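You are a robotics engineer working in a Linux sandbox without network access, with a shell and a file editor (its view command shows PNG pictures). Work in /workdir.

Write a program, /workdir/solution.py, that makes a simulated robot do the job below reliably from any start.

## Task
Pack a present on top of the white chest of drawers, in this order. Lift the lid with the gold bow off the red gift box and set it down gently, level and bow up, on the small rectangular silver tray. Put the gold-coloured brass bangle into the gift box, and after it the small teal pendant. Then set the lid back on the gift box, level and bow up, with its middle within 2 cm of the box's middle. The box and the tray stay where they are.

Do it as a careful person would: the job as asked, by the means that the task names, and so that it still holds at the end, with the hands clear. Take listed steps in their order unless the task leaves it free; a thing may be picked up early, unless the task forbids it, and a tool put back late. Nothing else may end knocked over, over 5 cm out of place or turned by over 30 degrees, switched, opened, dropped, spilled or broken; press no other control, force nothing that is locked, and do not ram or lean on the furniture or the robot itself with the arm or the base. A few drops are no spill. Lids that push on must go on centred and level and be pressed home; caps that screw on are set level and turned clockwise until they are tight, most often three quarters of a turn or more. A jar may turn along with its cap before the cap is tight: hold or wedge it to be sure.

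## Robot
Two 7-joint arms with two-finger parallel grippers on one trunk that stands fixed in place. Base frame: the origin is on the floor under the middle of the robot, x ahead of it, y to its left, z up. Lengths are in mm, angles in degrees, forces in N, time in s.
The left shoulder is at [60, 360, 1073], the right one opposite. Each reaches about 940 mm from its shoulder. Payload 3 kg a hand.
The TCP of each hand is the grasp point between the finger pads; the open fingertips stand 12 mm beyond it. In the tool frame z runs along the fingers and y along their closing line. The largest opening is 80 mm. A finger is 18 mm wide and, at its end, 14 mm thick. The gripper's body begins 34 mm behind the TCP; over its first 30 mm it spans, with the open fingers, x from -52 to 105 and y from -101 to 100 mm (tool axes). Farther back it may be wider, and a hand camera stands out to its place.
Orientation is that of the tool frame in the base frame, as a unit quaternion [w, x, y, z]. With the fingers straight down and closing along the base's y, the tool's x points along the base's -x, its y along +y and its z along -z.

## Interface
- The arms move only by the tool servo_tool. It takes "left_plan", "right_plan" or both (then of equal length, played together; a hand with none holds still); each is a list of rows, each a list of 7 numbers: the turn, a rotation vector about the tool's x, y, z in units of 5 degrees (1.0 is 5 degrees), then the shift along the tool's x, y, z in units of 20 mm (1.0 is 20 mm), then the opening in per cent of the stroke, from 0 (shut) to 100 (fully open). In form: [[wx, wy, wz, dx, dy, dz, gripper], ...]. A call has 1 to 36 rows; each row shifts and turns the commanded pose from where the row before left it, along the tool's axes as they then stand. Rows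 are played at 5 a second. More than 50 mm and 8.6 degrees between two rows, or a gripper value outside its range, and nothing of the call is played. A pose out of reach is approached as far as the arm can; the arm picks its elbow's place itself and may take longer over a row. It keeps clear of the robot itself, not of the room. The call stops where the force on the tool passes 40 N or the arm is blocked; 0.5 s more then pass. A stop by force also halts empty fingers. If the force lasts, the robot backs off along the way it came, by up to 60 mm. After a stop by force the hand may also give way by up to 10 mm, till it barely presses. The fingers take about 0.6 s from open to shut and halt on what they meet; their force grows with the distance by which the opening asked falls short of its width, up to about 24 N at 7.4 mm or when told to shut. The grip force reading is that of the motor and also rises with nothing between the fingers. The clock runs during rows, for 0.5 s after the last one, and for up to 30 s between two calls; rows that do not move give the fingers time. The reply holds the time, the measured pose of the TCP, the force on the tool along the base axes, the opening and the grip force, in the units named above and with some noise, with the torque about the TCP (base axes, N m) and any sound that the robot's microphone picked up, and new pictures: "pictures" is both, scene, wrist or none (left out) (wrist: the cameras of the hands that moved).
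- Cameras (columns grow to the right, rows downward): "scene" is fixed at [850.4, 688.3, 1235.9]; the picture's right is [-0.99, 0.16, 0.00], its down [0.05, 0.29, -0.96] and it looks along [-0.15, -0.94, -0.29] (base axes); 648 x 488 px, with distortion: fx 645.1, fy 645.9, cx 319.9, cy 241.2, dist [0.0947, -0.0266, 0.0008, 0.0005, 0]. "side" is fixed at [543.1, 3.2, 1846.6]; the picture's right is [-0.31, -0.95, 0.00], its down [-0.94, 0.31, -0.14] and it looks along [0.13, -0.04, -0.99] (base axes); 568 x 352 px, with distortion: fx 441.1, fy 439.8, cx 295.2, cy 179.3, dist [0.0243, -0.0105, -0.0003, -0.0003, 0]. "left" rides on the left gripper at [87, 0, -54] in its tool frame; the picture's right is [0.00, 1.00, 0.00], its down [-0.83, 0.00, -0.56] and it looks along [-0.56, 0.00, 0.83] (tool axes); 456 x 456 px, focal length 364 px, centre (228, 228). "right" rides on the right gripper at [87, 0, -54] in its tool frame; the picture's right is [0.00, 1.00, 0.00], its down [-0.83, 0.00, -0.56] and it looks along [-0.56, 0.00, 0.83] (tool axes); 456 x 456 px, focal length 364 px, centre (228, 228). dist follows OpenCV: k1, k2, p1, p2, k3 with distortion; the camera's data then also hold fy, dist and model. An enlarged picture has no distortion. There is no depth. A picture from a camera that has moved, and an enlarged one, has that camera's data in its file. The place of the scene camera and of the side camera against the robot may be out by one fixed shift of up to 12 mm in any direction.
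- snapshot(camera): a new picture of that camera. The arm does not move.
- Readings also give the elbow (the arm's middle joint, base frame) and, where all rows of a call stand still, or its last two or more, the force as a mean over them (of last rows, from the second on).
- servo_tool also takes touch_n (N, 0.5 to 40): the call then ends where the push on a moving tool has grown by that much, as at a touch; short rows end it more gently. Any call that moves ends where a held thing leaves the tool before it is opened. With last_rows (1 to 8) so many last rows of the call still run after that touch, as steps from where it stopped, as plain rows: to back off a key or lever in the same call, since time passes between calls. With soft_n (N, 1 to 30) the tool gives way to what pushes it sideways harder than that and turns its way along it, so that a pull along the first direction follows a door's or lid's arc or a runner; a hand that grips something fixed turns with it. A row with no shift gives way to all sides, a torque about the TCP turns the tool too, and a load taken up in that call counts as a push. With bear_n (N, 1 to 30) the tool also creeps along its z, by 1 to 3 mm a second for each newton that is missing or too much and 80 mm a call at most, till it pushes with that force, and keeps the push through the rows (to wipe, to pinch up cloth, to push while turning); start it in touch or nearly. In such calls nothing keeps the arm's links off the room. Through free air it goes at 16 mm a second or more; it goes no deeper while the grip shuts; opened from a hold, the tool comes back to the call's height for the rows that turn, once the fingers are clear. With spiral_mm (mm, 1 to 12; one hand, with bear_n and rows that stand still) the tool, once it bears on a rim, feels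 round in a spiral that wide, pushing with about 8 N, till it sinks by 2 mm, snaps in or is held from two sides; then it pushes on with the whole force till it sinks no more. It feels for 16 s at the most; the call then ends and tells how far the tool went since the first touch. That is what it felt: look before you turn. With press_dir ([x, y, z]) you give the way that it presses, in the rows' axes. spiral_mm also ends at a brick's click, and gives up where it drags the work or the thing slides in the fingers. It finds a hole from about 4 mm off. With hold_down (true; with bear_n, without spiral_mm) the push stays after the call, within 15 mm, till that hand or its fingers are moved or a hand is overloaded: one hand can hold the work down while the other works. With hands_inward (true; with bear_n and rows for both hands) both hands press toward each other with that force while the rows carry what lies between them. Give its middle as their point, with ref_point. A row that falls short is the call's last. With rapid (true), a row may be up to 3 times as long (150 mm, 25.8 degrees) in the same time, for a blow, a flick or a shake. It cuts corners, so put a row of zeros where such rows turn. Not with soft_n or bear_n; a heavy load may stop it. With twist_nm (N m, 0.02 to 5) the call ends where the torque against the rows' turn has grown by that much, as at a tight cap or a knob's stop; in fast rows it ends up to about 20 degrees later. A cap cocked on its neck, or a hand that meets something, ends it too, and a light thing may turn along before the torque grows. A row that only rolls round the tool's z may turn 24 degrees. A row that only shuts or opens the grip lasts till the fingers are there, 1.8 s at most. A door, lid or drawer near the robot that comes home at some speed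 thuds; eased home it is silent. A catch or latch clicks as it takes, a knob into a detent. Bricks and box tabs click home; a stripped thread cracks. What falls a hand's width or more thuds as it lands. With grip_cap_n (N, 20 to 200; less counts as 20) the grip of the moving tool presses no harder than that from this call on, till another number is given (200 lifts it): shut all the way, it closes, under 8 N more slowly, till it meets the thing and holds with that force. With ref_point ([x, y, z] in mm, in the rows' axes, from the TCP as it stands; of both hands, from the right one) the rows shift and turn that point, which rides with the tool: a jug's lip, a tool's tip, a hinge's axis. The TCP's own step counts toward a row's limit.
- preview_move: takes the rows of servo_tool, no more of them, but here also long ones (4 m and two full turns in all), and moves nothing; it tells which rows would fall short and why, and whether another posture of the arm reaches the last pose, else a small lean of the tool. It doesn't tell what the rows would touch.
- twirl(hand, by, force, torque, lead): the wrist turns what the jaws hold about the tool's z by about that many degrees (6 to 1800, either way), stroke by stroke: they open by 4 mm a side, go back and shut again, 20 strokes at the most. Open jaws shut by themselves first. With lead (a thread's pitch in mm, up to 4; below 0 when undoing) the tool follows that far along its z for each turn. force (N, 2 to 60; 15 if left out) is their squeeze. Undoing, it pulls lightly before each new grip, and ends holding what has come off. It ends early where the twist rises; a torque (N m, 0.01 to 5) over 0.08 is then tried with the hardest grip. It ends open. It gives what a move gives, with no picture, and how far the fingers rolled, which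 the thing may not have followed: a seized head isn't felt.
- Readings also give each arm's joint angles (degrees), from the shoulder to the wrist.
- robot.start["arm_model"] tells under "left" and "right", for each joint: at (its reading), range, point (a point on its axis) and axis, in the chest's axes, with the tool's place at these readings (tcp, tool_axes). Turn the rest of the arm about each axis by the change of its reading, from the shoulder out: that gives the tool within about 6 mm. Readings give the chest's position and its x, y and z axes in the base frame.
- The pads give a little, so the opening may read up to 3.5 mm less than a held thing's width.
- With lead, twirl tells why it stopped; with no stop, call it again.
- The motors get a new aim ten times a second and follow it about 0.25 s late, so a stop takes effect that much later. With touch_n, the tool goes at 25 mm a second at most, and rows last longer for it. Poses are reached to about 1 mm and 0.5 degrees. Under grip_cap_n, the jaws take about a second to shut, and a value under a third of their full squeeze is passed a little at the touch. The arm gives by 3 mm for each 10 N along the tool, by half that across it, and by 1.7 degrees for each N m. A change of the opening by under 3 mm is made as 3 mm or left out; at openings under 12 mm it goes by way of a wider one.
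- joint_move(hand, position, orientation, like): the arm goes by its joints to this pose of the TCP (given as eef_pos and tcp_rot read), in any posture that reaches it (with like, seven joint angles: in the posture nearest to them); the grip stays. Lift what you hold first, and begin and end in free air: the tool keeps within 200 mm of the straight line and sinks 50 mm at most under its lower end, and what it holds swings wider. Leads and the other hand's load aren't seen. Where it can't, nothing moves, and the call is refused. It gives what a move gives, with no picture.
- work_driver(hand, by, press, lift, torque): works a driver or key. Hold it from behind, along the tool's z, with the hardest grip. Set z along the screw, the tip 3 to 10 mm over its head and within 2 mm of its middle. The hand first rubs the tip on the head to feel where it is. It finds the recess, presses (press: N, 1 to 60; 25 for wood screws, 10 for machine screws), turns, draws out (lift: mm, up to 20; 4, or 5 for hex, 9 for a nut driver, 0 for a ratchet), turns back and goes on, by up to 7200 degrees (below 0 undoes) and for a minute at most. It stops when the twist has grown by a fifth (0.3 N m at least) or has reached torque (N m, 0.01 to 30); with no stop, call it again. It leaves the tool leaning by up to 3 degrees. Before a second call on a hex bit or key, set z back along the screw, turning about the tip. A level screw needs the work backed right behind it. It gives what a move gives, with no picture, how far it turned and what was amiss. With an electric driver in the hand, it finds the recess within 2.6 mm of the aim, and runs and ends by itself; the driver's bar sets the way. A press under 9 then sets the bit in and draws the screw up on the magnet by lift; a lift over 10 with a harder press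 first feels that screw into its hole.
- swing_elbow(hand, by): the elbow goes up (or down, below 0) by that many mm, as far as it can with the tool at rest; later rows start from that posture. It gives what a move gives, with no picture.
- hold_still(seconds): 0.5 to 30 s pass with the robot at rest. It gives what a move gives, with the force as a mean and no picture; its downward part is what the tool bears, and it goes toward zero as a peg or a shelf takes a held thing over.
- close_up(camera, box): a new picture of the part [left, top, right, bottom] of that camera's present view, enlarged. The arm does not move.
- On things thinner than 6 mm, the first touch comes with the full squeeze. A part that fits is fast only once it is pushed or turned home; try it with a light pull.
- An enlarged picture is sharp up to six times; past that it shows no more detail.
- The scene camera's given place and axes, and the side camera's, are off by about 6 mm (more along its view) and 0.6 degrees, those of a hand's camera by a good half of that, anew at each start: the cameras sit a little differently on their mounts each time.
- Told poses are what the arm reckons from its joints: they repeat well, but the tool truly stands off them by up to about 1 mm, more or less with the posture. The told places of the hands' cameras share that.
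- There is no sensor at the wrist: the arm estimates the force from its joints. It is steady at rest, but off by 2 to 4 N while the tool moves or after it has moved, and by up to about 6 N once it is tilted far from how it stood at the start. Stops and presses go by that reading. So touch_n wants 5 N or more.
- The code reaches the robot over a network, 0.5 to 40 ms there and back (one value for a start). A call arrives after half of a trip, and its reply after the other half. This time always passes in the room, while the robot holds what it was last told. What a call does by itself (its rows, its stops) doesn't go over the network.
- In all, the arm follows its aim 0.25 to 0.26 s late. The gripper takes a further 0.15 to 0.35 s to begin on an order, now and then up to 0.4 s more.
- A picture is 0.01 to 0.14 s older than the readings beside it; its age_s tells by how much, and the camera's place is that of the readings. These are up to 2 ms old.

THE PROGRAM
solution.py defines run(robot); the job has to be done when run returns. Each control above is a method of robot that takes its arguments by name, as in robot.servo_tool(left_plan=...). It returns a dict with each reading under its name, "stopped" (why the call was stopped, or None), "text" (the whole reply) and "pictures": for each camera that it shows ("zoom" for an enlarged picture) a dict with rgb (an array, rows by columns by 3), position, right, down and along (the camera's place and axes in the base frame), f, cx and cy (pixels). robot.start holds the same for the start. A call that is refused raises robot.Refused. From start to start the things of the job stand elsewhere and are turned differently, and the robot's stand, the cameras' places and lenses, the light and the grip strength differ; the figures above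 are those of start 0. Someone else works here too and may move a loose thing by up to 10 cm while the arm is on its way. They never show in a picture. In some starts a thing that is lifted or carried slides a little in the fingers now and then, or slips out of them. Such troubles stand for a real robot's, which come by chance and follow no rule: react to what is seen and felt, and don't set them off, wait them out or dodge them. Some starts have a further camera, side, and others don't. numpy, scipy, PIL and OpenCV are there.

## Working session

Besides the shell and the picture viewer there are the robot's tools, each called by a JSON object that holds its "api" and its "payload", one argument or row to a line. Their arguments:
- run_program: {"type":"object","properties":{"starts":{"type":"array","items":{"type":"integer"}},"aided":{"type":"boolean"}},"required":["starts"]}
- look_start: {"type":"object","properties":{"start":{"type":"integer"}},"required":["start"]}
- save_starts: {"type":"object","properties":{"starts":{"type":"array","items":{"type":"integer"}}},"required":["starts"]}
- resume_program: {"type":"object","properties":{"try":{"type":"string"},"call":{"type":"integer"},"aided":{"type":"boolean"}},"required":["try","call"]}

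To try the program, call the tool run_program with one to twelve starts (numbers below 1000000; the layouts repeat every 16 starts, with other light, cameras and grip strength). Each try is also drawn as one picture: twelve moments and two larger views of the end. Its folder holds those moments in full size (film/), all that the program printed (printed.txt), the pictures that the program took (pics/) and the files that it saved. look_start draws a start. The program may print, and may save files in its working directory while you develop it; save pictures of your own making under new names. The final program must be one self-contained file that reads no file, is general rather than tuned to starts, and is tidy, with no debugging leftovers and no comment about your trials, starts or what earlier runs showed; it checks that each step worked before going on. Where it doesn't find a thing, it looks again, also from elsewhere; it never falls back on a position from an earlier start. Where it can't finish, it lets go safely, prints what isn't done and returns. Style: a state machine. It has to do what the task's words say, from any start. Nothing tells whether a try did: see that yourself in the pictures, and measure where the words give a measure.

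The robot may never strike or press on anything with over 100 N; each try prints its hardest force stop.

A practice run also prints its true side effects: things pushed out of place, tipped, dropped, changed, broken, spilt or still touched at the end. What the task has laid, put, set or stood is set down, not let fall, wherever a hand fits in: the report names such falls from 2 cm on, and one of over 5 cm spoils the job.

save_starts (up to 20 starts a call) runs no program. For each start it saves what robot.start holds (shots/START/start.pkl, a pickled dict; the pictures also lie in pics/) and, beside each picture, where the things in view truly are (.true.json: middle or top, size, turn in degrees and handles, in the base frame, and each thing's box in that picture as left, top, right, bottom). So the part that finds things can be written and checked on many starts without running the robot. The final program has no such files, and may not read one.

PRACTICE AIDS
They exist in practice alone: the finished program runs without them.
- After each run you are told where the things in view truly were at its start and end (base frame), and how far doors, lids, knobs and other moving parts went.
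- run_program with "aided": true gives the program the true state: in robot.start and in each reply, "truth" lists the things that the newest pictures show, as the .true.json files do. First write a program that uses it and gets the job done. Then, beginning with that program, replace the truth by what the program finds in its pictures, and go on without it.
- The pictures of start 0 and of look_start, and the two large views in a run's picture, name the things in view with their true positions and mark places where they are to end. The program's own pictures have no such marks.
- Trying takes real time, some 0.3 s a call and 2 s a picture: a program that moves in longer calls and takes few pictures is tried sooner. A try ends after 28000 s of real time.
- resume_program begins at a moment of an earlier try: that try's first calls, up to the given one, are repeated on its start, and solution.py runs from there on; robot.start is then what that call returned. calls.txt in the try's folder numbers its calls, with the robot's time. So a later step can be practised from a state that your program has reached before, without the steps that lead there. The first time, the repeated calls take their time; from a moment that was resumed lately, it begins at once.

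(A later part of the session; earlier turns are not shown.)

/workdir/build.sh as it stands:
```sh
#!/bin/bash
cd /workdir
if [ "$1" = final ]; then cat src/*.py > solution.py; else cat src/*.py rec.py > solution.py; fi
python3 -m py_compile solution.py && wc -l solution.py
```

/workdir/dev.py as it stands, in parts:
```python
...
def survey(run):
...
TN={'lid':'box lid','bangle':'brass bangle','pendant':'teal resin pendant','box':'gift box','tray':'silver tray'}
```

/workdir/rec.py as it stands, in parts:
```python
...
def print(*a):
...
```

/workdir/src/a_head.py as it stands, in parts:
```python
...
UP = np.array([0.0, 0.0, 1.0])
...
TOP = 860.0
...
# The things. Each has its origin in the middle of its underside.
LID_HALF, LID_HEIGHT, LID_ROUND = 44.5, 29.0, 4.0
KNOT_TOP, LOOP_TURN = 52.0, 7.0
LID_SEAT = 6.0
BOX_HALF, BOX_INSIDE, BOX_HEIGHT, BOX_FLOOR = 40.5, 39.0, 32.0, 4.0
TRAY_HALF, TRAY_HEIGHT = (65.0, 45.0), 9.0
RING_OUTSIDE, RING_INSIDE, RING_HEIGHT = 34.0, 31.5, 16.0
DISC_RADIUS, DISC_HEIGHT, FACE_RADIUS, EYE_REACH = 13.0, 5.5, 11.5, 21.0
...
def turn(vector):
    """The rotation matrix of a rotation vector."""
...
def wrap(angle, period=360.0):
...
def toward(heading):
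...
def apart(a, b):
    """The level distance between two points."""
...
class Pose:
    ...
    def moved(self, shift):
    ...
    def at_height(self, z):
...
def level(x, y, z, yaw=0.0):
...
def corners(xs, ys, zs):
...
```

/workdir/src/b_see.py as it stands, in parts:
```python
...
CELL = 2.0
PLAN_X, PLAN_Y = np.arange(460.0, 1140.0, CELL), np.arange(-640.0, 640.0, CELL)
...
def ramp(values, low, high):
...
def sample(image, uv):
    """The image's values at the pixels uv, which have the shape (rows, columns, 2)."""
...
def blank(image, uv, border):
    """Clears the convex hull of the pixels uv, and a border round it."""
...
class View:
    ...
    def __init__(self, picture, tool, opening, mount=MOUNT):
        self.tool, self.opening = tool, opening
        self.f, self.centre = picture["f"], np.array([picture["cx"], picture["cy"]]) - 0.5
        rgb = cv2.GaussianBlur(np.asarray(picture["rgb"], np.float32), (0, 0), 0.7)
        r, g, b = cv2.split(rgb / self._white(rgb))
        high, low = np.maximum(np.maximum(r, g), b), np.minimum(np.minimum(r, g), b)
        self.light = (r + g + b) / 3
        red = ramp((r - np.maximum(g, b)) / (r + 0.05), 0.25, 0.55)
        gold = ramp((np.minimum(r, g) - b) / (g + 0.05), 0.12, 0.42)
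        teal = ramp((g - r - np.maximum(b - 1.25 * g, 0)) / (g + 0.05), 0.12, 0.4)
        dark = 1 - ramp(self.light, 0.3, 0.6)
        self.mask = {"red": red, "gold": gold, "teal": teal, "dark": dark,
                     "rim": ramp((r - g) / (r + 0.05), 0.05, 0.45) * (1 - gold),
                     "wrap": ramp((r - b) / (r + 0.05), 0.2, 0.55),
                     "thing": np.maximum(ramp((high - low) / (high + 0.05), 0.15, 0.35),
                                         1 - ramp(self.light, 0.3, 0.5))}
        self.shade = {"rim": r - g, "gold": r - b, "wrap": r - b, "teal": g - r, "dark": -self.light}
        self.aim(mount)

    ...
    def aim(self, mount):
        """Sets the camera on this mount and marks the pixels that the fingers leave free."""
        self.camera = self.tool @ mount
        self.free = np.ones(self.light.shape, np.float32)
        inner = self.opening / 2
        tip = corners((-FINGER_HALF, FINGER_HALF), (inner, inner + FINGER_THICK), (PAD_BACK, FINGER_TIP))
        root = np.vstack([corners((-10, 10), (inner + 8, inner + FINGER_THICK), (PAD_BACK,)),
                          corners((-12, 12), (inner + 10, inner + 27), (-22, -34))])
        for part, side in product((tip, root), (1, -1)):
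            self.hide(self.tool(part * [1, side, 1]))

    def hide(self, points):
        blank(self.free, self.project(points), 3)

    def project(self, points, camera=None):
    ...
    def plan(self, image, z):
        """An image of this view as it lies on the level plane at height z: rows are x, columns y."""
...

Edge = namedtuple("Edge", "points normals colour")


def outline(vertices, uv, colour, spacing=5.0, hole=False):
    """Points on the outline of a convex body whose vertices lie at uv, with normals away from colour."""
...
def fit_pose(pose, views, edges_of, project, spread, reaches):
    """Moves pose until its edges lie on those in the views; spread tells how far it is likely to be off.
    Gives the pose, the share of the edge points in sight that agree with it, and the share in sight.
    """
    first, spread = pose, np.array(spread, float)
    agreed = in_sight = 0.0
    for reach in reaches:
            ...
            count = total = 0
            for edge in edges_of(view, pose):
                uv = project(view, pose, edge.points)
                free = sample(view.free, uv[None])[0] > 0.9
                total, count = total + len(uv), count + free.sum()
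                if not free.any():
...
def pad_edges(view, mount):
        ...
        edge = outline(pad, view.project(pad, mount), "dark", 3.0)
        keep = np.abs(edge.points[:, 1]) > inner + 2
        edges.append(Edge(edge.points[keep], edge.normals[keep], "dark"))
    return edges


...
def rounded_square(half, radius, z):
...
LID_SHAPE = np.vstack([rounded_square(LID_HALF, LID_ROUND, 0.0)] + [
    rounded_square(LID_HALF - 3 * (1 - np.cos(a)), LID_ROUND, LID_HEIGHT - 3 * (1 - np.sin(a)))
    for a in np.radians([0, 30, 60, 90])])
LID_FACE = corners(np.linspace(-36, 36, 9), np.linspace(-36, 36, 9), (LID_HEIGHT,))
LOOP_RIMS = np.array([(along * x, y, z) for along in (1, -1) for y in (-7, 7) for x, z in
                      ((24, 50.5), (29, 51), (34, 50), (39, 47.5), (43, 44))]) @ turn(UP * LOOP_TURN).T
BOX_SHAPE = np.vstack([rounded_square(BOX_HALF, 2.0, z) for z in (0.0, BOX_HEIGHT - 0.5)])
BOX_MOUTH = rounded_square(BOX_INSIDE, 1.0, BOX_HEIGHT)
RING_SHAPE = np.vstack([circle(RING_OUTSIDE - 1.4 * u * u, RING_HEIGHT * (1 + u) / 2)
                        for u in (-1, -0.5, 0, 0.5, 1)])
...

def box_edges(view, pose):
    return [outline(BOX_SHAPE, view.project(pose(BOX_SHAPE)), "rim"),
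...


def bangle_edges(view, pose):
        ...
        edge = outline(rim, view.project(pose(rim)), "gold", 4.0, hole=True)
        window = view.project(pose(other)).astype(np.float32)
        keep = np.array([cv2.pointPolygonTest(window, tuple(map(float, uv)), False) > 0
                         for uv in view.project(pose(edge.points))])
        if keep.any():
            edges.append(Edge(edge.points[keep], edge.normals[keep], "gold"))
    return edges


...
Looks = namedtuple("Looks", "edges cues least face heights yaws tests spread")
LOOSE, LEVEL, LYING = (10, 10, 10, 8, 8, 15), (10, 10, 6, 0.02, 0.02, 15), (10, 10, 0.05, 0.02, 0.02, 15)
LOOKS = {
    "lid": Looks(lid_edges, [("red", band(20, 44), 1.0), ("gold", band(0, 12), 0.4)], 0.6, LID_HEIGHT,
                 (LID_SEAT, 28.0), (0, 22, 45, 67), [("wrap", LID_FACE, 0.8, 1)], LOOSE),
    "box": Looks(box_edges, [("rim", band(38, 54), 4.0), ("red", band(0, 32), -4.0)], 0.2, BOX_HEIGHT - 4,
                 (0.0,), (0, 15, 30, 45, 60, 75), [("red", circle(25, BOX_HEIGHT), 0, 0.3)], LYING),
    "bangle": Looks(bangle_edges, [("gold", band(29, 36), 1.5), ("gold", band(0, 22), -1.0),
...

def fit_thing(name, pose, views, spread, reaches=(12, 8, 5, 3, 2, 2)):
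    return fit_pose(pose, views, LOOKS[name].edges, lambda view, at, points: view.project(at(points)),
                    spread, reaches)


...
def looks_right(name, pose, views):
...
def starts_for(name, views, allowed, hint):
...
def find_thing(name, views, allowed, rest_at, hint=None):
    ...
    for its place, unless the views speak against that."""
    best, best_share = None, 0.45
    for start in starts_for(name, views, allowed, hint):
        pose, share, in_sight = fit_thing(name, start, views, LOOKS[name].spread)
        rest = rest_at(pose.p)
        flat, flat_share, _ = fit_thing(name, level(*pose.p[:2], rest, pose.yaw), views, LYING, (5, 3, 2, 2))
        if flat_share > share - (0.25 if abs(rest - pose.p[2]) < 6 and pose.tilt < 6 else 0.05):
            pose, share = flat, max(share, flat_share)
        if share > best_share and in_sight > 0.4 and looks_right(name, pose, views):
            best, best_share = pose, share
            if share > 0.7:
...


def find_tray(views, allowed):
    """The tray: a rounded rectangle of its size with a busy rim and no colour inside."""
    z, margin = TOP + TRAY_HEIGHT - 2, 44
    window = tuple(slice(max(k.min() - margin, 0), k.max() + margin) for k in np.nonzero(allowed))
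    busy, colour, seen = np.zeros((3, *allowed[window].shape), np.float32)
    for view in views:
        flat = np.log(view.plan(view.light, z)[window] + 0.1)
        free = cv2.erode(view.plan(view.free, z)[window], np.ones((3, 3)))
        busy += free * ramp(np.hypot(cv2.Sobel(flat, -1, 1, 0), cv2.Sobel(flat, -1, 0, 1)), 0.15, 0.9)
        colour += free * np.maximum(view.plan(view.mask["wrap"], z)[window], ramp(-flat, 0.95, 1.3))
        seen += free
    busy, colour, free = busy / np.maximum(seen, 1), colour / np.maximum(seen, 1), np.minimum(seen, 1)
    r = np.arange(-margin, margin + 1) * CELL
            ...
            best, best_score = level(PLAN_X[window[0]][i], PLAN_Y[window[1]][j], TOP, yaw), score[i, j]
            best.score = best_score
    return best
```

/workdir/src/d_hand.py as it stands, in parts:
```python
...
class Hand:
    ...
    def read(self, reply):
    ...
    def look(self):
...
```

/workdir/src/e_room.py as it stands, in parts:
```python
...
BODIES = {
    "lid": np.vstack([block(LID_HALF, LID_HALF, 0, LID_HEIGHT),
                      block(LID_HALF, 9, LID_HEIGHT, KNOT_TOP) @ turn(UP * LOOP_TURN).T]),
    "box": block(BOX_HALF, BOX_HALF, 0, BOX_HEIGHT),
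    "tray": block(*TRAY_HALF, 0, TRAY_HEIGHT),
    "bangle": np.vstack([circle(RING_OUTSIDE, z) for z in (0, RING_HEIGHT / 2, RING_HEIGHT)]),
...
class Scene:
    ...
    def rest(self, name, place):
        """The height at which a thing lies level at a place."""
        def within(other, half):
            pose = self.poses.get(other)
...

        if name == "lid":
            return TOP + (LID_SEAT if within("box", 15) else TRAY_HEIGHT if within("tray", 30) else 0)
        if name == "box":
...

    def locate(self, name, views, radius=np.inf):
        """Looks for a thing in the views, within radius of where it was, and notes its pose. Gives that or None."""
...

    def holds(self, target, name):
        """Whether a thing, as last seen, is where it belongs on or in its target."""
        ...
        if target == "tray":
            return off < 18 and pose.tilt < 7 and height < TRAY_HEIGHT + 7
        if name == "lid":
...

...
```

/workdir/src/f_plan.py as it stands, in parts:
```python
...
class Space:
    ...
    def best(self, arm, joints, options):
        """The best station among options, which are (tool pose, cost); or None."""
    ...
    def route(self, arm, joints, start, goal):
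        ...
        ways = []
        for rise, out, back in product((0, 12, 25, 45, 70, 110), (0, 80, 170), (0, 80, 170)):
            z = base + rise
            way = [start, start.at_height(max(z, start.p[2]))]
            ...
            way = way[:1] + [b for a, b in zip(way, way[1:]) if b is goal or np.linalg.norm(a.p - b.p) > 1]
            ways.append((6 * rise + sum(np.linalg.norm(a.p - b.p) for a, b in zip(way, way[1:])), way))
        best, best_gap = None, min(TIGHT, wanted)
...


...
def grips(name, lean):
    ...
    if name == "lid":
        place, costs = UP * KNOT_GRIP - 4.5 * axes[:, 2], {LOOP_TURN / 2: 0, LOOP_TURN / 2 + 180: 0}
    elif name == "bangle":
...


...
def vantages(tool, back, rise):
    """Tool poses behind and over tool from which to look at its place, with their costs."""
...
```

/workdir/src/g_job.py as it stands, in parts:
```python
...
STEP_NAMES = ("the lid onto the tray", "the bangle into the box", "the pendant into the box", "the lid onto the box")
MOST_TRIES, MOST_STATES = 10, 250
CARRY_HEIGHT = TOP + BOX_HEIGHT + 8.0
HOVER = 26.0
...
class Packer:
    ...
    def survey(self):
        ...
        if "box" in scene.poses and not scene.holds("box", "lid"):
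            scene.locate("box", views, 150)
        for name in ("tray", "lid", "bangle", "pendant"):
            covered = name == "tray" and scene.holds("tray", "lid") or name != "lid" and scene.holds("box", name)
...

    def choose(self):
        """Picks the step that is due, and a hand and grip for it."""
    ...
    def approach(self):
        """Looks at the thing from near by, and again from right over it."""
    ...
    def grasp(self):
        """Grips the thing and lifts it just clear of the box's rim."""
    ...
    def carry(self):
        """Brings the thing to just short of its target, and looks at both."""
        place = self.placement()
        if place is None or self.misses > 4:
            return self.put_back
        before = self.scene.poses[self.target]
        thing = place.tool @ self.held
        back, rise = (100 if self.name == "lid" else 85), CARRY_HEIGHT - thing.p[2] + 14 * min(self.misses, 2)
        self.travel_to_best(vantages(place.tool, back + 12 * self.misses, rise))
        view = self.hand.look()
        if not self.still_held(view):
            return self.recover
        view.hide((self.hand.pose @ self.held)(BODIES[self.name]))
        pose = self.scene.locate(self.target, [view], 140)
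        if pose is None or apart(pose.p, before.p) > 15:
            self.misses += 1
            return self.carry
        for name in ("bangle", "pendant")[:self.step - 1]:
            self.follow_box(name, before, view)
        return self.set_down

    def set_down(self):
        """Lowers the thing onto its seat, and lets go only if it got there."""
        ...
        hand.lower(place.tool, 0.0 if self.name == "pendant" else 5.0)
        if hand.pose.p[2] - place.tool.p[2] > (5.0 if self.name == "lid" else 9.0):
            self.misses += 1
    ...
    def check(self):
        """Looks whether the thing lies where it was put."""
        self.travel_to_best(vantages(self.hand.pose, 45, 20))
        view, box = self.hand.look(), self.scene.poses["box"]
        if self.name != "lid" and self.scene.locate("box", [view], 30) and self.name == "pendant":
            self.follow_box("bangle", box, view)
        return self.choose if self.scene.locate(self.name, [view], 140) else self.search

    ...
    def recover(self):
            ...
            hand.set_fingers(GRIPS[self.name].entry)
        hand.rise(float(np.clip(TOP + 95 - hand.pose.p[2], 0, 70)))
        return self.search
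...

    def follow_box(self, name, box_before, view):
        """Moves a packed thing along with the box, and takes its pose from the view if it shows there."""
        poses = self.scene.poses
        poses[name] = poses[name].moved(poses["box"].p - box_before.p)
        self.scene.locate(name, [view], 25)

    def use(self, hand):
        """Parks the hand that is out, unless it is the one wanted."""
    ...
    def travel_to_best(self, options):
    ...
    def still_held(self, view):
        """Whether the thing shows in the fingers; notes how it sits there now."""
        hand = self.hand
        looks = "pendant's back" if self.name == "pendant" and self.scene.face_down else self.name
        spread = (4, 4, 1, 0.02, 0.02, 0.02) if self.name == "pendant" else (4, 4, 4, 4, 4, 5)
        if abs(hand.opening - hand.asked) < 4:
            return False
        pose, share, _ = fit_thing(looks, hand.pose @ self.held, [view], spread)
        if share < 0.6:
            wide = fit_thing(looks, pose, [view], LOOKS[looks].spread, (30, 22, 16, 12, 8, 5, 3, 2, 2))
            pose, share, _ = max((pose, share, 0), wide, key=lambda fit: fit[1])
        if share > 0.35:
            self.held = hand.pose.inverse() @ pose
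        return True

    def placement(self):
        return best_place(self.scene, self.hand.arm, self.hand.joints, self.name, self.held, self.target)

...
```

```bash
cd /workdir && python3 - <<'E'
def sub(f,a,b,n=1):
    s=open(f).read(); assert s.count(a)>=1,(f,a); assert n!=1 or s.count(a)==1,(f,a,s.count(a)); open(f,'w').write(s.replace(a,b))
A,B,D,E_,F,G=['src/%s.py'%n for n in ('a_head','b_see','d_hand','e_room','f_plan','g_job')]
sub(A,"LID_HALF, LID_HEIGHT, LID_ROUND = 44.5, 29.0, 4.0\nKNOT_TOP, LOOP_TURN = 52.0, 7.0\n","LID_HALF, LID_HEIGHT, LID_ROUND, LID_BEVEL = 44.2, 29.4, 6.0, 2.5\nKNOT_TOP, LOOP_TURN, RIBBON_HALF = 52.0, 7.0, 9.25\n")
sub(A,"40.5, 39.0, 32.0, 4.0","40.2, 38.7, 32.0, 4.0")
sub(A,"34.0, 31.5, 16.0","33.6, 31.8, 16.0")
sub(B,'''"wrap": ramp((r - b) / (r + 0.05), 0.2, 0.55),''','''"wrap": ramp((r - b) / (r + 0.05), 0.2, 0.55), "ribbon": gold,''')
sub(B,'''"wrap": r - b, "teal"''','''"wrap": r - b, "ribbon": g - b, "teal"''')
sub(B,'''            self.hide(self.tool(part * [1, side, 1]))

    def hide(self, points):
        blank(self.free, self.project(points), 3)
''','''            blank(self.free, self.project(self.tool(part * [1, side, 1])), 3)

    def without(self, points):
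        """This view with the convex body round the points out of sight."""
        view = copy(self)
        view.free = self.free.copy()
        blank(view.free, self.project(points), 3)
        return view
''')
sub(B,'''Edge = namedtuple("Edge", "points normals colour")
''','''class Edge(namedtuple("Edge", "points normals colour")):
    """Points of a body at which a colour ends, with the picture's directions that lead out of it."""

    def where(self, keep):
        return Edge(self.points[keep], self.normals[keep], self.colour)
''')
sub(B,'''            for edge in edges_of(view, pose):
                uv = project(view, pose, edge.points)
                free = sample(view.free, uv[None])[0] > 0.9
''','''            for edge in edges_of(view, pose):
                uv = project(view, pose, edge.points)
                free = sample(view.free, uv[None])[0] > 0.9 if len(uv) else np.zeros(0, bool)
''')
sub(B,'''        keep = np.abs(edge.points[:, 1]) > inner + 2
        edges.append(Edge(edge.points[keep], edge.normals[keep], "dark"))
''','''        edges.append(edge.where(np.abs(edge.points[:, 1]) > inner + 2))
''')
sub(B,'''    rounded_square(LID_HALF - 3 * (1 - np.cos(a)), LID_ROUND, LID_HEIGHT - 3 * (1 - np.sin(a)))
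    for a in np.radians([0, 30, 60, 90])])
''','''    rounded_square(LID_HALF - inset, LID_ROUND - inset, LID_HEIGHT - drop)
    for inset, drop in (LID_BEVEL * (1 - toward(angle)[:2]) for angle in (0, 22, 45, 67, 90))])
RIBBON = corners((-RIBBON_HALF, RIBBON_HALF), (-40, 40), (LID_HEIGHT + 0.4,))
LOOPS = np.array([(along * x, y, z) for along in (1, -1) for y in (-9.5, 9.5) for x, z in
                  ((30, KNOT_TOP + 1), (46, 46), (46, LID_HEIGHT))]) @ turn(UP * LOOP_TURN).T
''')
sub(B,"rounded_square(BOX_HALF, 2.0, z) for z in (0.0, BOX_HEIGHT - 0.5)","rounded_square(BOX_HALF, 2.5, z) for z in (0.0, BOX_HEIGHT - 0.5)")
sub(B,"rounded_square(BOX_INSIDE, 1.0, BOX_HEIGHT)","rounded_square(BOX_INSIDE, 0.5, BOX_HEIGHT)")
sub(B,"RING_OUTSIDE - 1.4 * u * u","RING_OUTSIDE - 1.2 * u * u")
sub(B,'''def box_edges(view, pose):''','''def within(uv, others):
    """Which of the pixels uv lie in the convex hull of the others."""
    hull = cv2.convexHull(others.astype(np.float32))
    return np.array([cv2.pointPolygonTest(hull, (float(u), float(v)), False) > 0 for u, v in uv], bool)


def held_lid_edges(view, pose):
    """The red parts of the lid's outline and the ribbon's edges, where the bow's loops don't hide them."""
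    body = outline(LID_SHAPE, view.project(pose(LID_SHAPE)), "rim")
    ribbon = outline(RIBBON, view.project(pose(RIBBON)), "ribbon")
    edges = body.where(np.abs(body.points[:, 0]) > RIBBON_HALF + 2), ribbon.where(np.abs(ribbon.points[:, 1]) < 39.5)
    return [edge.where(~within(view.project(pose(edge.points)), view.project(pose(LOOPS)))) for edge in edges]


def box_edges(view, pose):''')
sub(B,'''        window = view.project(pose(other)).astype(np.float32)
        keep = np.array([cv2.pointPolygonTest(window, tuple(map(float, uv)), False) > 0
                         for uv in view.project(pose(edge.points))])
        if keep.any():
            edges.append(Edge(edge.points[keep], edge.normals[keep], "gold"))
''','''        edges.append(edge.where(within(view.project(pose(edge.points)), view.project(pose(other)))))
''')
sub(B,"(10, 10, 0.05, 0.02, 0.02, 15)","(10, 10, 0.4, 0.02, 0.02, 15)")
sub(B,'''[("wrap", LID_FACE, 0.8, 1)]''','''[("wrap", LID_FACE, 0.5, 1)]''')
sub(B,'''def fit_thing(name, pose, views, spread, reaches=(12, 8, 5, 3, 2, 2)):
    return fit_pose(pose, views, LOOKS[name].edges, lambda view, at, points: view.project(at(points)),
                    spread, reaches)
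''','''def fit_thing(edges, pose, views, spread, reaches=(12, 8, 5, 3, 2, 2)):
    return fit_pose(pose, views, edges, lambda view, at, points: view.project(at(points)), spread, reaches)
''')
sub(B,'''    best, best_share = None, 0.45
    for start in starts_for(name, views, allowed, hint):
        pose, share, in_sight = fit_thing(name, start, views, LOOKS[name].spread)
        rest = rest_at(pose.p)
        flat, flat_share, _ = fit_thing(name, level(*pose.p[:2], rest, pose.yaw), views, LYING, (5, 3, 2, 2))
        if flat_share > share - (0.25 if abs(rest - pose.p[2]) < 6 and pose.tilt < 6 else 0.05):
            pose, share = flat, max(share, flat_share)
        if share > best_share and in_sight > 0.4 and looks_right(name, pose, views):
''','''    looks, best, best_share = LOOKS[name], None, 0.45
    for start in starts_for(name, views, allowed, hint):
        pose, share, in_sight = fit_thing(looks.edges, start, views, looks.spread)
        rest = rest_at(pose.p)
        flat, flat_share, _ = fit_thing(looks.edges, level(*pose.p[:2], rest, pose.yaw), views, LYING, (5, 3, 2, 2))
        benefit = 0.25 if abs(rest - pose.p[2]) < 6 and pose.tilt < 6 else 0.05
        if flat_share > share - benefit and abs(flat.p[2] - rest) < 4:
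            pose, share = flat.at_height(rest), max(share, flat_share)
        if share > best_share and in_sight > 0.3 and looks_right(name, pose, views):
''')
sub(B,'''def find_tray(views, allowed):
    """The tray: a rounded rectangle of its size with a busy rim and no colour inside."""
    z, margin = TOP + TRAY_HEIGHT - 2, 44
''','''TRAY_RIM_LEVEL = TOP + TRAY_HEIGHT - 2


def tray_cues(view):
    """Plans at the height of the tray's rim: where the view sees, and where it shows sharp lines or colour."""
    flat = np.log(view.plan(view.light, TRAY_RIM_LEVEL) + 0.1)
    free = cv2.erode(view.plan(view.free, TRAY_RIM_LEVEL), np.ones((3, 3)))
    busy = ramp(np.hypot(cv2.Sobel(flat, -1, 1, 0), cv2.Sobel(flat, -1, 0, 1)), 0.15, 0.9)
    colour = np.maximum(view.plan(view.mask["wrap"], TRAY_RIM_LEVEL), ramp(-flat, 0.95, 1.3))
    return np.array([free, free * busy, free * colour])


def tray_is_gone(pose, view):
    """Whether the view shows that the tray's rim is no longer where this pose has it."""
    free, busy, _ = tray_cues(view)
    points = corners(np.arange(-62, 63, 4), np.arange(-42, 43, 4), (0,))
    rim = pose(points[np.any(np.abs(points[:, :2]) == np.subtract(TRAY_HALF, 3), 1)])
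    uv = ((rim[:, 1::-1] - [PLAN_Y[0], PLAN_X[0]]) / CELL)[None]
    in_sight = sample(cv2.erode(free, np.ones((5, 5))), uv) > 0.9
    return in_sight.mean() > 0.15 and sample(cv2.dilate(busy, np.ones((5, 5))), uv)[in_sight].mean() < 0.55


def find_tray(views, allowed):
    """The tray: a rounded rectangle of its size with a busy rim and no colour inside."""
    margin = 44
''')
sub(B,'''    busy, colour, seen = np.zeros((3, *allowed[window].shape), np.float32)
    for view in views:
        flat = np.log(view.plan(view.light, z)[window] + 0.1)
        free = cv2.erode(view.plan(view.free, z)[window], np.ones((3, 3)))
        busy += free * ramp(np.hypot(cv2.Sobel(flat, -1, 1, 0), cv2.Sobel(flat, -1, 0, 1)), 0.15, 0.9)
        colour += free * np.maximum(view.plan(view.mask["wrap"], z)[window], ramp(-flat, 0.95, 1.3))
        seen += free
''','''    seen, busy, colour = (cue[window] for cue in sum(map(tray_cues, views)))
''')
sub(B,"            best.score = best_score\n","")
sub(E_,"        def within(other, half):","        def over(other, half):")
sub(E_,'within("','over("',0)
sub(E_,'''    def holds(self, target, name):''','''    def locate_box(self, views, radius):
        """Looks for the open box; what is packed in it moves along, and is looked for as well."""
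        before = self.poses["box"]
        packed = [name for name in ("bangle", "pendant") if self.holds("box", name)]
        pose = self.locate("box", views, radius)
        for name in packed if pose else ():
            self.poses[name] = self.poses[name].moved(pose.p - before.p)
            self.locate(name, views, 25)
        return pose

    def holds(self, target, name):''')
sub(E_,"return off < 18 and pose.tilt < 7 and height < TRAY_HEIGHT + 7","return off < 18 and pose.tilt < 7 and abs(height - TRAY_HEIGHT) < 6")
sub(F,"{LOOP_TURN / 2: 0, LOOP_TURN / 2 + 180: 0}","{1: 0, 181: 0}")
sub(F,'''        for rise, out, back in product((0, 12, 25, 45, 70, 110), (0, 80, 170), (0, 80, 170)):
''','''        rises = {0, 12, 25, 45, 70, 110, min(start.p[2] - base, goal.p[2] - base, 0)}
        for rise, out, back in product(rises, (0, 80, 170), (0, 80, 170)):
''')
sub(F,"ways.append((6 * rise + sum(","ways.append((6 * abs(rise) + sum(")
sub(G,'''            scene.locate("box", views, 150)
''','''            scene.locate_box(views, 150)
''')
sub(G,'''        place = self.placement()
        if place is None or self.misses > 4:
            return self.put_back
        before = self.scene.poses[self.target]
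        thing = place.tool @ self.held
        back, rise = (100 if self.name == "lid" else 85), CARRY_HEIGHT - thing.p[2] + 14 * min(self.misses, 2)
        self.travel_to_best(vantages(place.tool, back + 12 * self.misses, rise))
        view = self.hand.look()
        if not self.still_held(view):
            return self.recover
        view.hide((self.hand.pose @ self.held)(BODIES[self.name]))
        pose = self.scene.locate(self.target, [view], 140)
        if pose is None or apart(pose.p, before.p) > 15:
            self.misses += 1
            return self.carry
        for name in ("bangle", "pendant")[:self.step - 1]:
            self.follow_box(name, before, view)
        return self.set_down
''','''        place, before = self.placement(), self.scene.poses[self.target]
        if place is None or self.misses > MOST_MISSES:
            return self.put_back
        back = {"lid": 95, "bangle": 80, "pendant": 60}[self.name]
        self.travel_to_best(vantages(place.tool, back, CARRY_HEIGHT - (place.tool @ self.held).p[2]))
        view = self.hand.look()
        if not self.still_held(view):
            return self.recover
        view = view.without((self.hand.pose @ self.held)(BODIES[self.name]))
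        if self.target == "tray":
            return self.put_back if self.tries < 4 and tray_is_gone(before, view) else self.set_down
        pose = self.scene.locate_box([view], 140)
        if pose is None:
            return self.put_back
        if apart(pose.p, before.p) > 15:
            self.misses += 1
            return self.carry
        return self.set_down
''')
sub(G,"MOST_TRIES, MOST_STATES = 10, 250","MOST_TRIES, MOST_MISSES, MOST_STATES = 10, 4, 250")
sub(G,'''> (5.0 if self.name == "lid" else 9.0):''','''> {"lid": 5.0, "bangle": 9.0, "pendant": 13.0}[self.name]:''')
sub(G,'''        view, box = self.hand.look(), self.scene.poses["box"]
        if self.name != "lid" and self.scene.locate("box", [view], 30) and self.name == "pendant":
            self.follow_box("bangle", box, view)
''','''        view = self.hand.look()
        if self.name != "lid":
            self.scene.locate_box([view], 30)
''')
sub(G,"hand.rise(float(np.clip(TOP + 95 - hand.pose.p[2], 0, 70)))","hand.rise(float(np.clip(TOP + 90 - hand.pose.p[2], 0, HOVER + 6)))")
sub(G,'''    def follow_box(self, name, box_before, view):
        """Moves a packed thing along with the box, and takes its pose from the view if it shows there."""
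        poses = self.scene.poses
        poses[name] = poses[name].moved(poses["box"].p - box_before.p)
        self.scene.locate(name, [view], 25)

''','')
sub(G,'''        looks = "pendant's back" if self.name == "pendant" and self.scene.face_down else self.name
        spread = (4, 4, 1, 0.02, 0.02, 0.02) if self.name == "pendant" else (4, 4, 4, 4, 4, 5)
        if abs(hand.opening - hand.asked) < 4:
            return False
        pose, share, _ = fit_thing(looks, hand.pose @ self.held, [view], spread)
        if share < 0.6:
            wide = fit_thing(looks, pose, [view], LOOKS[looks].spread, (30, 22, 16, 12, 8, 5, 3, 2, 2))
            pose, share, _ = max((pose, share, 0), wide, key=lambda fit: fit[1])
''','''        if abs(hand.opening - hand.asked) < 4:
            return False
        edges, spread = bangle_edges, (4, 4, 4, 4, 4, 5)
        if self.name == "lid":
            edges, view = held_lid_edges, view.without(self.scene.poses["box"](BOX_SHAPE))
        elif self.name == "pendant":
            edges, spread = pendant_back_edges if self.scene.face_down else pendant_edges, (4, 4, 1, 0.02, 0.02, 0.02)
        pose, share, _ = fit_thing(edges, hand.pose @ self.held, [view], spread)
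        if share < 0.75:
            wide = fit_thing(edges, pose, [view], 2.5 * np.array(spread), (30, 22, 16, 12, 8, 5, 3, 2, 2))
            pose, share, _ = max((pose, share, 0), wide, key=lambda fit: fit[1])
''')
E
cat > t13.py <<'E'
from dev import *
run='runs/008_start19'
L,V,M,T=survey(run)
def truth(v,name):
    t=v.truth[TN[name]]; return level(*t['centre'][:2],t['centre'][2]-t['size'][2]/2,t['yaw'])
box=level(799,-74,860,0)
for v in V:
    if v.call in (68,71,75,79,82,85,90,93,189,193,196,199,204,210,246,254,257,311):
        p=truth(v,'lid')
        q,s,i=fit_thing(held_lid_edges,p.moved([1.5,-1,1]),[v.without(box(BOX_SHAPE))],(4,4,4,4,4,5))
        print(v.call,(q.p-p.p).round(1),'yaw %.1f tilt %.1f'%(wrap(q.yaw-p.yaw),q.tilt),v.truth['box lid']['tilt'],'%.2f %.2f'%(s,i))
t=T['silver tray']; print(t); tray=level(*t['top'][:2],860,t['yaw'])
for v in V:
    if v.call in (71,75,79,90):
        w=v.without(truth(v,'lid')(BODIES['lid']))
        print(v.call,[int(tray_is_gone(tray.moved([a,b,0]),w)) for a,b in ((0,0),(3,3),(-3,3),(3,-3),(-3,-3),(12,0),(0,12),(-12,0),(0,-12),(25,0),(0,25),(-25,0),(0,-25),(50,50))])
E
python3 t13.py
```

```text
68 [ 1.7  0.1 -0.6] yaw -0.5 tilt 0.4 0 1.00 0.44
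71 [ 0.8  0.5 -1.1] yaw 0.0 tilt 1.2 1 0.96 0.72
75 [ 1.5  0.7 -1.2] yaw 0.0 tilt 1.5 2 0.96 0.72
79 [ 1.2  3.5 -0.2] yaw 0.5 tilt 5.8 6 0.95 0.72
82 [ 1.2  4.2 -1. ] yaw -0.2 tilt 8.0 8 0.98 0.71
85 [ 0.5  3.4 -1.4] yaw -0.0 tilt 7.5 8 0.97 0.68
90 [ 0.3  2.9 -1.3] yaw -0.4 tilt 4.6 4 0.96 0.72
93 [-0.1  2.  -1. ] yaw -0.3 tilt 4.1 4 0.99 0.71
189 [ 1.3  0.3 -1.1] yaw -0.6 tilt 0.4 0 0.98 0.75
193 [ 1.4 -1.  -1.1] yaw 0.0 tilt 2.2 2 1.00 0.74
196 [ 1.3 -0.3 -1.1] yaw -0.4 tilt 0.3 0 1.00 0.46
199 [ 1.8 -1.6 -1.1] yaw -0.0 tilt 3.4 3 1.00 0.43
204 [ 1.7 -1.2 -0.9] yaw 0.0 tilt 3.9 4 1.00 0.75
210 [ 1.4 -0.4 -1. ] yaw -0.5 tilt 0.3 0 1.00 0.75
246 [ 1.4  0.6 -0.8] yaw -0.0 tilt 0.6 0 0.98 0.76
254 [ 1.7  0.1 -1.5] yaw -0.1 tilt 0.3 0 1.00 0.47
257 [ 1.5 -0.7 -1.1] yaw -0.6 tilt 2.4 2 1.00 0.45
311 [ 1.   0.1 -0.6] yaw -0.1 tilt 0.3 0 0.99 0.46
{'name': 'silver tray', 'top': [749.0, 65.0, 864.0], 'size': [118.0, 78.0], 'yaw': -170.0}
71 [0, 0, 0, 0, 0, 0, 0, 0, 0, 0, 1, 0, 1, 0]
75 [0, 0, 0, 0, 0, 0, 0, 0, 0, 0, 0, 0, 1, 0]
79 [0, 0, 0, 0, 0, 0, 0, 0, 0, 0, 1, 0, 1, 0]
90 [0, 0, 0, 0, 0, 0, 0, 0, 0, 0, 0, 1, 1, 0]
```

```bash
cd /workdir && ./build.sh && cat > tr.sh <<'E'
#!/bin/bash
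# short trace
for d in "$@"; do echo "== $d"; grep -v '^      #' $d/trace.txt | grep -v '^        truth' | sed -E 's/ +nfit [0-9]+.* ([0-9.]+ [0-9.]+)$/ (\1)/; s/STATE //' | cut -c1-150; done
E
cat > st.sh <<'E'
#!/bin/bash
# one line of states
for d in "$@"; do echo "== $d $(grep '^      #' $d/trace.txt | tail -1 | awk '{print $1,$3}')"; grep -E '^(STATE|PRINT|Trace|[A-Za-z]*Error)' $d/trace.txt | sed -E 's/STATE //; s/ ([0-9])$/\1/; s/PRINT (.*)/[\1]/' | cut -c1-110 | tr '\n' ' ' | sed -E 's/choose[0-9] approach([0-9]) grasp[0-9] carry[0-9] set_down[0-9] check[0-9]/OK\1/g'; echo; done
E
chmod +x tr.sh st.sh
```

```text
1540 solution.py
```

{"api": "run_program", "payload": {
  "starts": [19,17,31,22],
  "aided": true
}}

```text
start 19: the program ran to its end; ended at 180 s after 134 calls; force stops 1, the hardest at 40 N; side effects: none; picture: runs/009_start19/film.png
truly, at the start (base frame, mm): box lid middle [799.0, -73.0, 892.0], turned -180.0 degrees; silver tray top [749.0, 65.0, 864.0], turned -170.0 degrees; brass bangle middle [834.0, -181.0, 868.0], turned -166.0 degrees; gift box middle [799.0, -73.0, 876.0], turned -180.0 degrees; teal resin pendant middle [668.0, -106.0, 863.0], turned -39.0 degrees; kitchen scale tare button middle [634.0, 175.0, 879.0], slid to -0.0 (shut 0.0, open 2.0); rubber stamp middle [670.0, -298.0, 899.0], turned -90.0 degrees; kitchen scale middle [720.0, 230.0, 869.0], turned -90.0 degrees; ink pad middle [720.0, -418.0, 868.0], turned -90.0 degrees; silver display tray middle [749.0, 65.0, 864.0], turned -170.0 degrees; bottom left small parts cabinet drawer middle [965.0, 45.0, 1160.0], slid to 0.0 (shut 0.0, open 125.0); middle left small parts cabinet drawer middle [965.0, 45.0, 1257.0], slid to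 0.0 (shut 0.0, open 125.0)
truly, at the end (base frame, mm): box lid middle [800.0, -72.0, 892.0], turned 178.0 degrees; silver tray top [749.0, 65.0, 864.0], turned -170.0 degrees; brass bangle middle [801.0, -75.0, 872.0], turned 165.0 degrees; gift box middle [800.0, -72.0, 876.0], turned 178.0 degrees; teal resin pendant middle [803.0, -73.0, 867.0], turned -67.0 degrees; ink pad middle [720.0, -418.0, 868.0], turned -90.0 degrees; rubber stamp middle [670.0, -298.0, 899.0], turned -90.0 degrees; kitchen scale middle [720.0, 230.0, 869.0], turned -90.0 degrees; kitchen scale tare button middle [634.0, 175.0, 879.0], slid to -0.0 (shut 0.0, open 2.0)
truly, parts that move: kitchen scale tare button slides from 0 (shut) to 2 (open) mm: -0 at the start, -0 to -0 on the way, -0 at the end; bottom left small parts cabinet drawer slides from 0 (shut) to 125 (open) mm: 0 at the start, 0 to 0 on the way, 0 at the end; middle left small parts cabinet drawer slides from 0 (shut) to 125 (open) mm: 0 at the start, 0 to 0 on the way, 0 at the end; bottom right small parts cabinet drawer slides from 0 (shut) to 125 (open) mm: 0 at the start, 0 to 0 on the way, 0 at the end; middle right small parts cabinet drawer slides from 0 (shut) to 125 (open) mm: 0 at the start, 0 to 0 on the way, 0 at the end; bottom third small parts cabinet drawer slides from 0 (shut) to 125 (open) mm: 0 at the start, 0 to 0 on the way, 0 at the end; middle third small parts cabinet drawer slides from 0 (shut) to 125 (open) mm: 0 at the start, 0 to 0 on the way, 0 at the end; top right small parts cabinet drawer slides from 0 (shut) to 125 (open) mm: 0 at the start, 0 to 0 on the way, 0 at the end
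The present is packed.

start 17: the program ran to its end; ended at 156 s after 104 calls; force stops 0; side effects: none; picture: runs/009_start17/film.png
truly, at the start (base frame, mm): box lid middle [907.0, -75.0, 892.0], turned -180.0 degrees; silver tray top [644.0, 74.0, 864.0], turned -37.0 degrees; brass bangle middle [984.0, -263.0, 868.0], turned 80.0 degrees; gift box middle [907.0, -75.0, 876.0], turned -180.0 degrees; teal resin pendant middle [620.0, -223.0, 863.0], turned 163.0 degrees; kitchen scale tare button middle [634.0, 225.0, 879.0], slid to -0.0 (shut 0.0, open 2.0); silver display tray middle [644.0, 74.0, 864.0], turned -37.0 degrees; kitchen scale middle [720.0, 280.0, 869.0], turned -90.0 degrees; rubber stamp middle [779.0, -300.0, 899.0], turned -90.0 degrees; ink pad middle [829.0, -420.0, 868.0], turned -90.0 degrees; pencil middle [933.0, -424.0, 949.0], turned -29.0 degrees
truly, at the end (base frame, mm): box lid middle [645.0, 74.0, 895.0], turned -151.0 degrees; silver tray top [644.0, 74.0, 864.0], turned -37.0 degrees; brass bangle middle [942.0, -303.0, 868.0], turned 79.0 degrees; gift box middle [907.0, -75.0, 876.0], turned 178.0 degrees; teal resin pendant middle [620.0, -223.0, 863.0], turned 163.0 degrees; kitchen scale tare button middle [634.0, 225.0, 879.0], slid to -0.0 (shut 0.0, open 2.0); kitchen scale middle [720.0, 280.0, 869.0], turned -90.0 degrees; rubber stamp middle [779.0, -300.0, 899.0], turned -90.0 degrees; ink pad middle [829.0, -420.0, 868.0], turned -90.0 degrees; pencil middle [933.0, -424.0, 949.0], turned -29.0 degrees; pen middle [936.0, -455.0, 935.0], turned 29.0 degrees
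truly, parts that move: kitchen scale tare button slides from 0 (shut) to 2 (open) mm: -0 at the start, -0 to -0 on the way, -0 at the end; bottom left small parts cabinet drawer slides from 0 (shut) to 125 (open) mm: 0 at the start, 0 to 0 on the way, 0 at the end; middle left small parts cabinet drawer slides from 0 (shut) to 125 (open) mm: 0 at the start, 0 to 0 on the way, 0 at the end; bottom right small parts cabinet drawer slides from 0 (shut) to 125 (open) mm: 0 at the start, 0 to 0 on the way, 0 at the end; middle right small parts cabinet drawer slides from 0 (shut) to 125 (open) mm: 0 at the start, 0 to 0 on the way, 0 at the end; bottom third small parts cabinet drawer slides from 0 (shut) to 125 (open) mm: 0 at the start, 0 to 0 on the way, 0 at the end; middle third small parts cabinet drawer slides from 0 (shut) to 125 (open) mm: 0 at the start, 0 to 0 on the way, 0 at the end; top left small parts cabinet drawer slides from 0 (shut) to 125 (open) mm: 0 at the start, 0 to 0 on the way, 0 at the end
Setback: no clear way
Setback: no clear way
Setback: no clear way
Setback: no clear way
Setback: no clear way
Not done: the bangle into the box; the pendant into the box; the lid onto the box

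start 31: the program ran to its end; ended at 149 s after 96 calls; force stops 0; side effects: none; picture: runs/009_start31/film.png
truly, at the start (base frame, mm): box lid middle [848.0, -75.0, 892.0], turned 180.0 degrees; silver tray top [644.0, 58.0, 864.0], turned 56.0 degrees; brass bangle middle [954.0, -328.0, 868.0], turned 112.0 degrees; gift box middle [848.0, -75.0, 876.0], turned 180.0 degrees; teal resin pendant middle [631.0, -100.0, 863.0], turned 10.0 degrees; rubber stamp middle [719.0, -300.0, 899.0], turned -90.0 degrees; ink pad middle [769.0, -420.0, 868.0], turned -90.0 degrees; kitchen scale tare button middle [634.0, 225.0, 879.0], slid to -0.0 (shut 0.0, open 2.0); pencil middle [933.0, -424.0, 949.0], turned -29.0 degrees; kitchen scale middle [720.0, 280.0, 869.0], turned -90.0 degrees; silver display tray middle [644.0, 58.0, 864.0], turned 56.0 degrees; bottom right small parts cabinet drawer middle [965.0, -196.0, 1160.0], slid to 0.0 (shut 0.0, open 125.0); pen middle [936.0, -455.0, 935.0], turned 29.0 degrees; middle right small parts cabinet drawer middle [965.0, -196.0, 1257.0], slid to 0.0 (shut 0.0, open 125.0); marker pen middle [962.0, -423.0, 931.0], turned 17.0 degrees; pen middle [959.0, -468.0, 935.0], turned 91.0 degrees
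truly, at the end (base frame, mm): box lid middle [643.0, 58.0, 895.0], turned -148.0 degrees; silver tray top [644.0, 58.0, 864.0], turned 56.0 degrees; brass bangle middle [954.0, -328.0, 868.0], turned 112.0 degrees; gift box middle [849.0, -75.0, 876.0], turned 179.0 degrees; teal resin pendant middle [631.0, -100.0, 863.0], turned 10.0 degrees; rubber stamp middle [719.0, -300.0, 899.0], turned -90.0 degrees; ink pad middle [769.0, -420.0, 868.0], turned -90.0 degrees; kitchen scale tare button middle [634.0, 225.0, 879.0], slid to -0.0 (shut 0.0, open 2.0); kitchen scale middle [720.0, 280.0, 869.0], turned -90.0 degrees; pencil middle [933.0, -424.0, 949.0], turned -29.0 degrees; pen middle [936.0, -455.0, 935.0], turned 29.0 degrees
truly, parts that move: kitchen scale tare button slides from 0 (shut) to 2 (open) mm: -0 at the start, -0 to -0 on the way, -0 at the end; bottom right small parts cabinet drawer slides from 0 (shut) to 125 (open) mm: 0 at the start, 0 to 0 on the way, 0 at the end; middle right small parts cabinet drawer slides from 0 (shut) to 125 (open) mm: 0 at the start, 0 to 0 on the way, 0 at the end; bottom third small parts cabinet drawer slides from 0 (shut) to 125 (open) mm: 0 at the start, 0 to 0 on the way, 0 at the end; top right small parts cabinet drawer slides from 0 (shut) to 125 (open) mm: 0 at the start, 0 to 0 on the way, 0 at the end; middle third small parts cabinet drawer slides from 0 (shut) to 125 (open) mm: 0 at the start, 0 to 0 on the way, 0 at the end; middle left small parts cabinet drawer slides from 0 (shut) to 125 (open) mm: 0 at the start, 0 to 0 on the way, 0 at the end; bottom left small parts cabinet drawer slides from 0 (shut) to 125 (open) mm: 0 at the start, 0 to 0 on the way, 0 at the end
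Setback: no clear way
Setback: no clear way
Setback: no clear way
Setback: no clear way
Setback: no clear way
Not done: the bangle into the box; the pendant into the box; the lid onto the box

start 22: the program ran to its end; ended at 197 s after 138 calls; force stops 0; side effects: none; picture: runs/009_start22/film.png
truly, at the start (base frame, mm): box lid middle [807.0, -25.0, 892.0], turned 180.0 degrees; silver tray top [889.0, 117.0, 864.0], turned 101.0 degrees; brass bangle middle [937.0, -270.0, 868.0], turned -102.0 degrees; gift box middle [807.0, -25.0, 876.0], turned 180.0 degrees; teal resin pendant middle [630.0, 21.0, 863.0], turned 42.0 degrees; rubber stamp middle [679.0, -250.0, 899.0], turned -90.0 degrees; ink pad middle [729.0, -370.0, 868.0], turned -90.0 degrees; kitchen scale tare button middle [584.0, 275.0, 879.0], slid to -0.0 (shut 0.0, open 2.0); bottom right small parts cabinet drawer middle [915.0, -145.0, 1160.0], slid to 0.0 (shut 0.0, open 125.0); middle left small parts cabinet drawer middle [915.0, 146.0, 1257.0], slid to 0.0 (shut 0.0, open 125.0); bottom left small parts cabinet drawer middle [915.0, 146.0, 1160.0], slid to 0.0 (shut 0.0, open 125.0); middle right small parts cabinet drawer middle [915.0, -145.0, 1257.0], slid to 0.0 (shut 0.0, open 125.0); middle second small parts cabinet drawer middle [915.0, 49.0, 1257.0], slid to 0.0 (shut 0.0, open 125.0); kitchen scale middle [670.0, 330.0, 869.0], turned -90.0 degrees; top left small parts cabinet drawer middle [915.0, 146.0, 1354.0], slid to 0.0 (shut 0.0, open 125.0); bottom second small parts cabinet drawer middle [915.0, 49.0, 1160.0], slid to 0.0 (shut 0.0, open 125.0)
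truly, at the end (base frame, mm): box lid middle [808.0, -24.0, 918.0], turned -179.0 degrees; silver tray top [889.0, 117.0, 864.0], turned 101.0 degrees; brass bangle middle [937.0, -270.0, 868.0], turned -102.0 degrees; gift box middle [809.0, -25.0, 876.0], turned 173.0 degrees; teal resin pendant middle [630.0, 21.0, 863.0], turned 42.0 degrees; kitchen scale middle [670.0, 330.0, 869.0], turned -90.0 degrees; kitchen scale tare button middle [584.0, 275.0, 879.0], slid to -0.0 (shut 0.0, open 2.0); ink pad middle [729.0, -370.0, 868.0], turned -90.0 degrees; rubber stamp middle [679.0, -250.0, 899.0], turned -90.0 degrees; pencil middle [883.0, -374.0, 949.0], turned -29.0 degrees; pen middle [886.0, -405.0, 935.0], turned 29.0 degrees; pen middle [909.0, -418.0, 935.0], turned 91.0 degrees; marker pen middle [913.0, -373.0, 931.0], turned 17.0 degrees; pencil middle [938.0, -405.0, 949.0], turned 150.0 degrees; pen pot middle [911.0, -390.0, 909.0], turned -90.0 degrees; pen middle [935.0, -376.0, 935.0], turned -152.0 degrees
truly, parts that move: kitchen scale tare button slides from 0 (shut) to 2 (open) mm: -0 at the start, -0 to -0 on the way, -0 at the end; bottom right small parts cabinet drawer slides from 0 (shut) to 125 (open) mm: 0 at the start, 0 to 0 on the way, 0 at the end; middle left small parts cabinet drawer slides from 0 (shut) to 125 (open) mm: 0 at the start, 0 to 0 on the way, 0 at the end; bottom left small parts cabinet drawer slides from 0 (shut) to 125 (open) mm: 0 at the start, 0 to 0 on the way, 0 at the end; middle right small parts cabinet drawer slides from 0 (shut) to 125 (open) mm: 0 at the start, 0 to 0 on the way, 0 at the end; middle second small parts cabinet drawer slides from 0 (shut) to 125 (open) mm: 0 at the start, 0 to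 0 on the way, 0 at the end; top left small parts cabinet drawer slides from 0 (shut) to 125 (open) mm: 0 at the start, 0 to 0 on the way, 0 at the end; bottom second small parts cabinet drawer slides from 0 (shut) to 125 (open) mm: 0 at the start, 0 to 0 on the way, 0 at the end
Setback: no clear way
Setback: no clear way
Setback: no clear way
Setback: no clear way
Setback: no clear way
Setback: no clear way
Setback: no clear way
Setback: no clear way
Setback: no clear way
Setback: no clear way
Not done: the lid onto the tray; the bangle into the box; the pendant into the box; the lid onto the box
```

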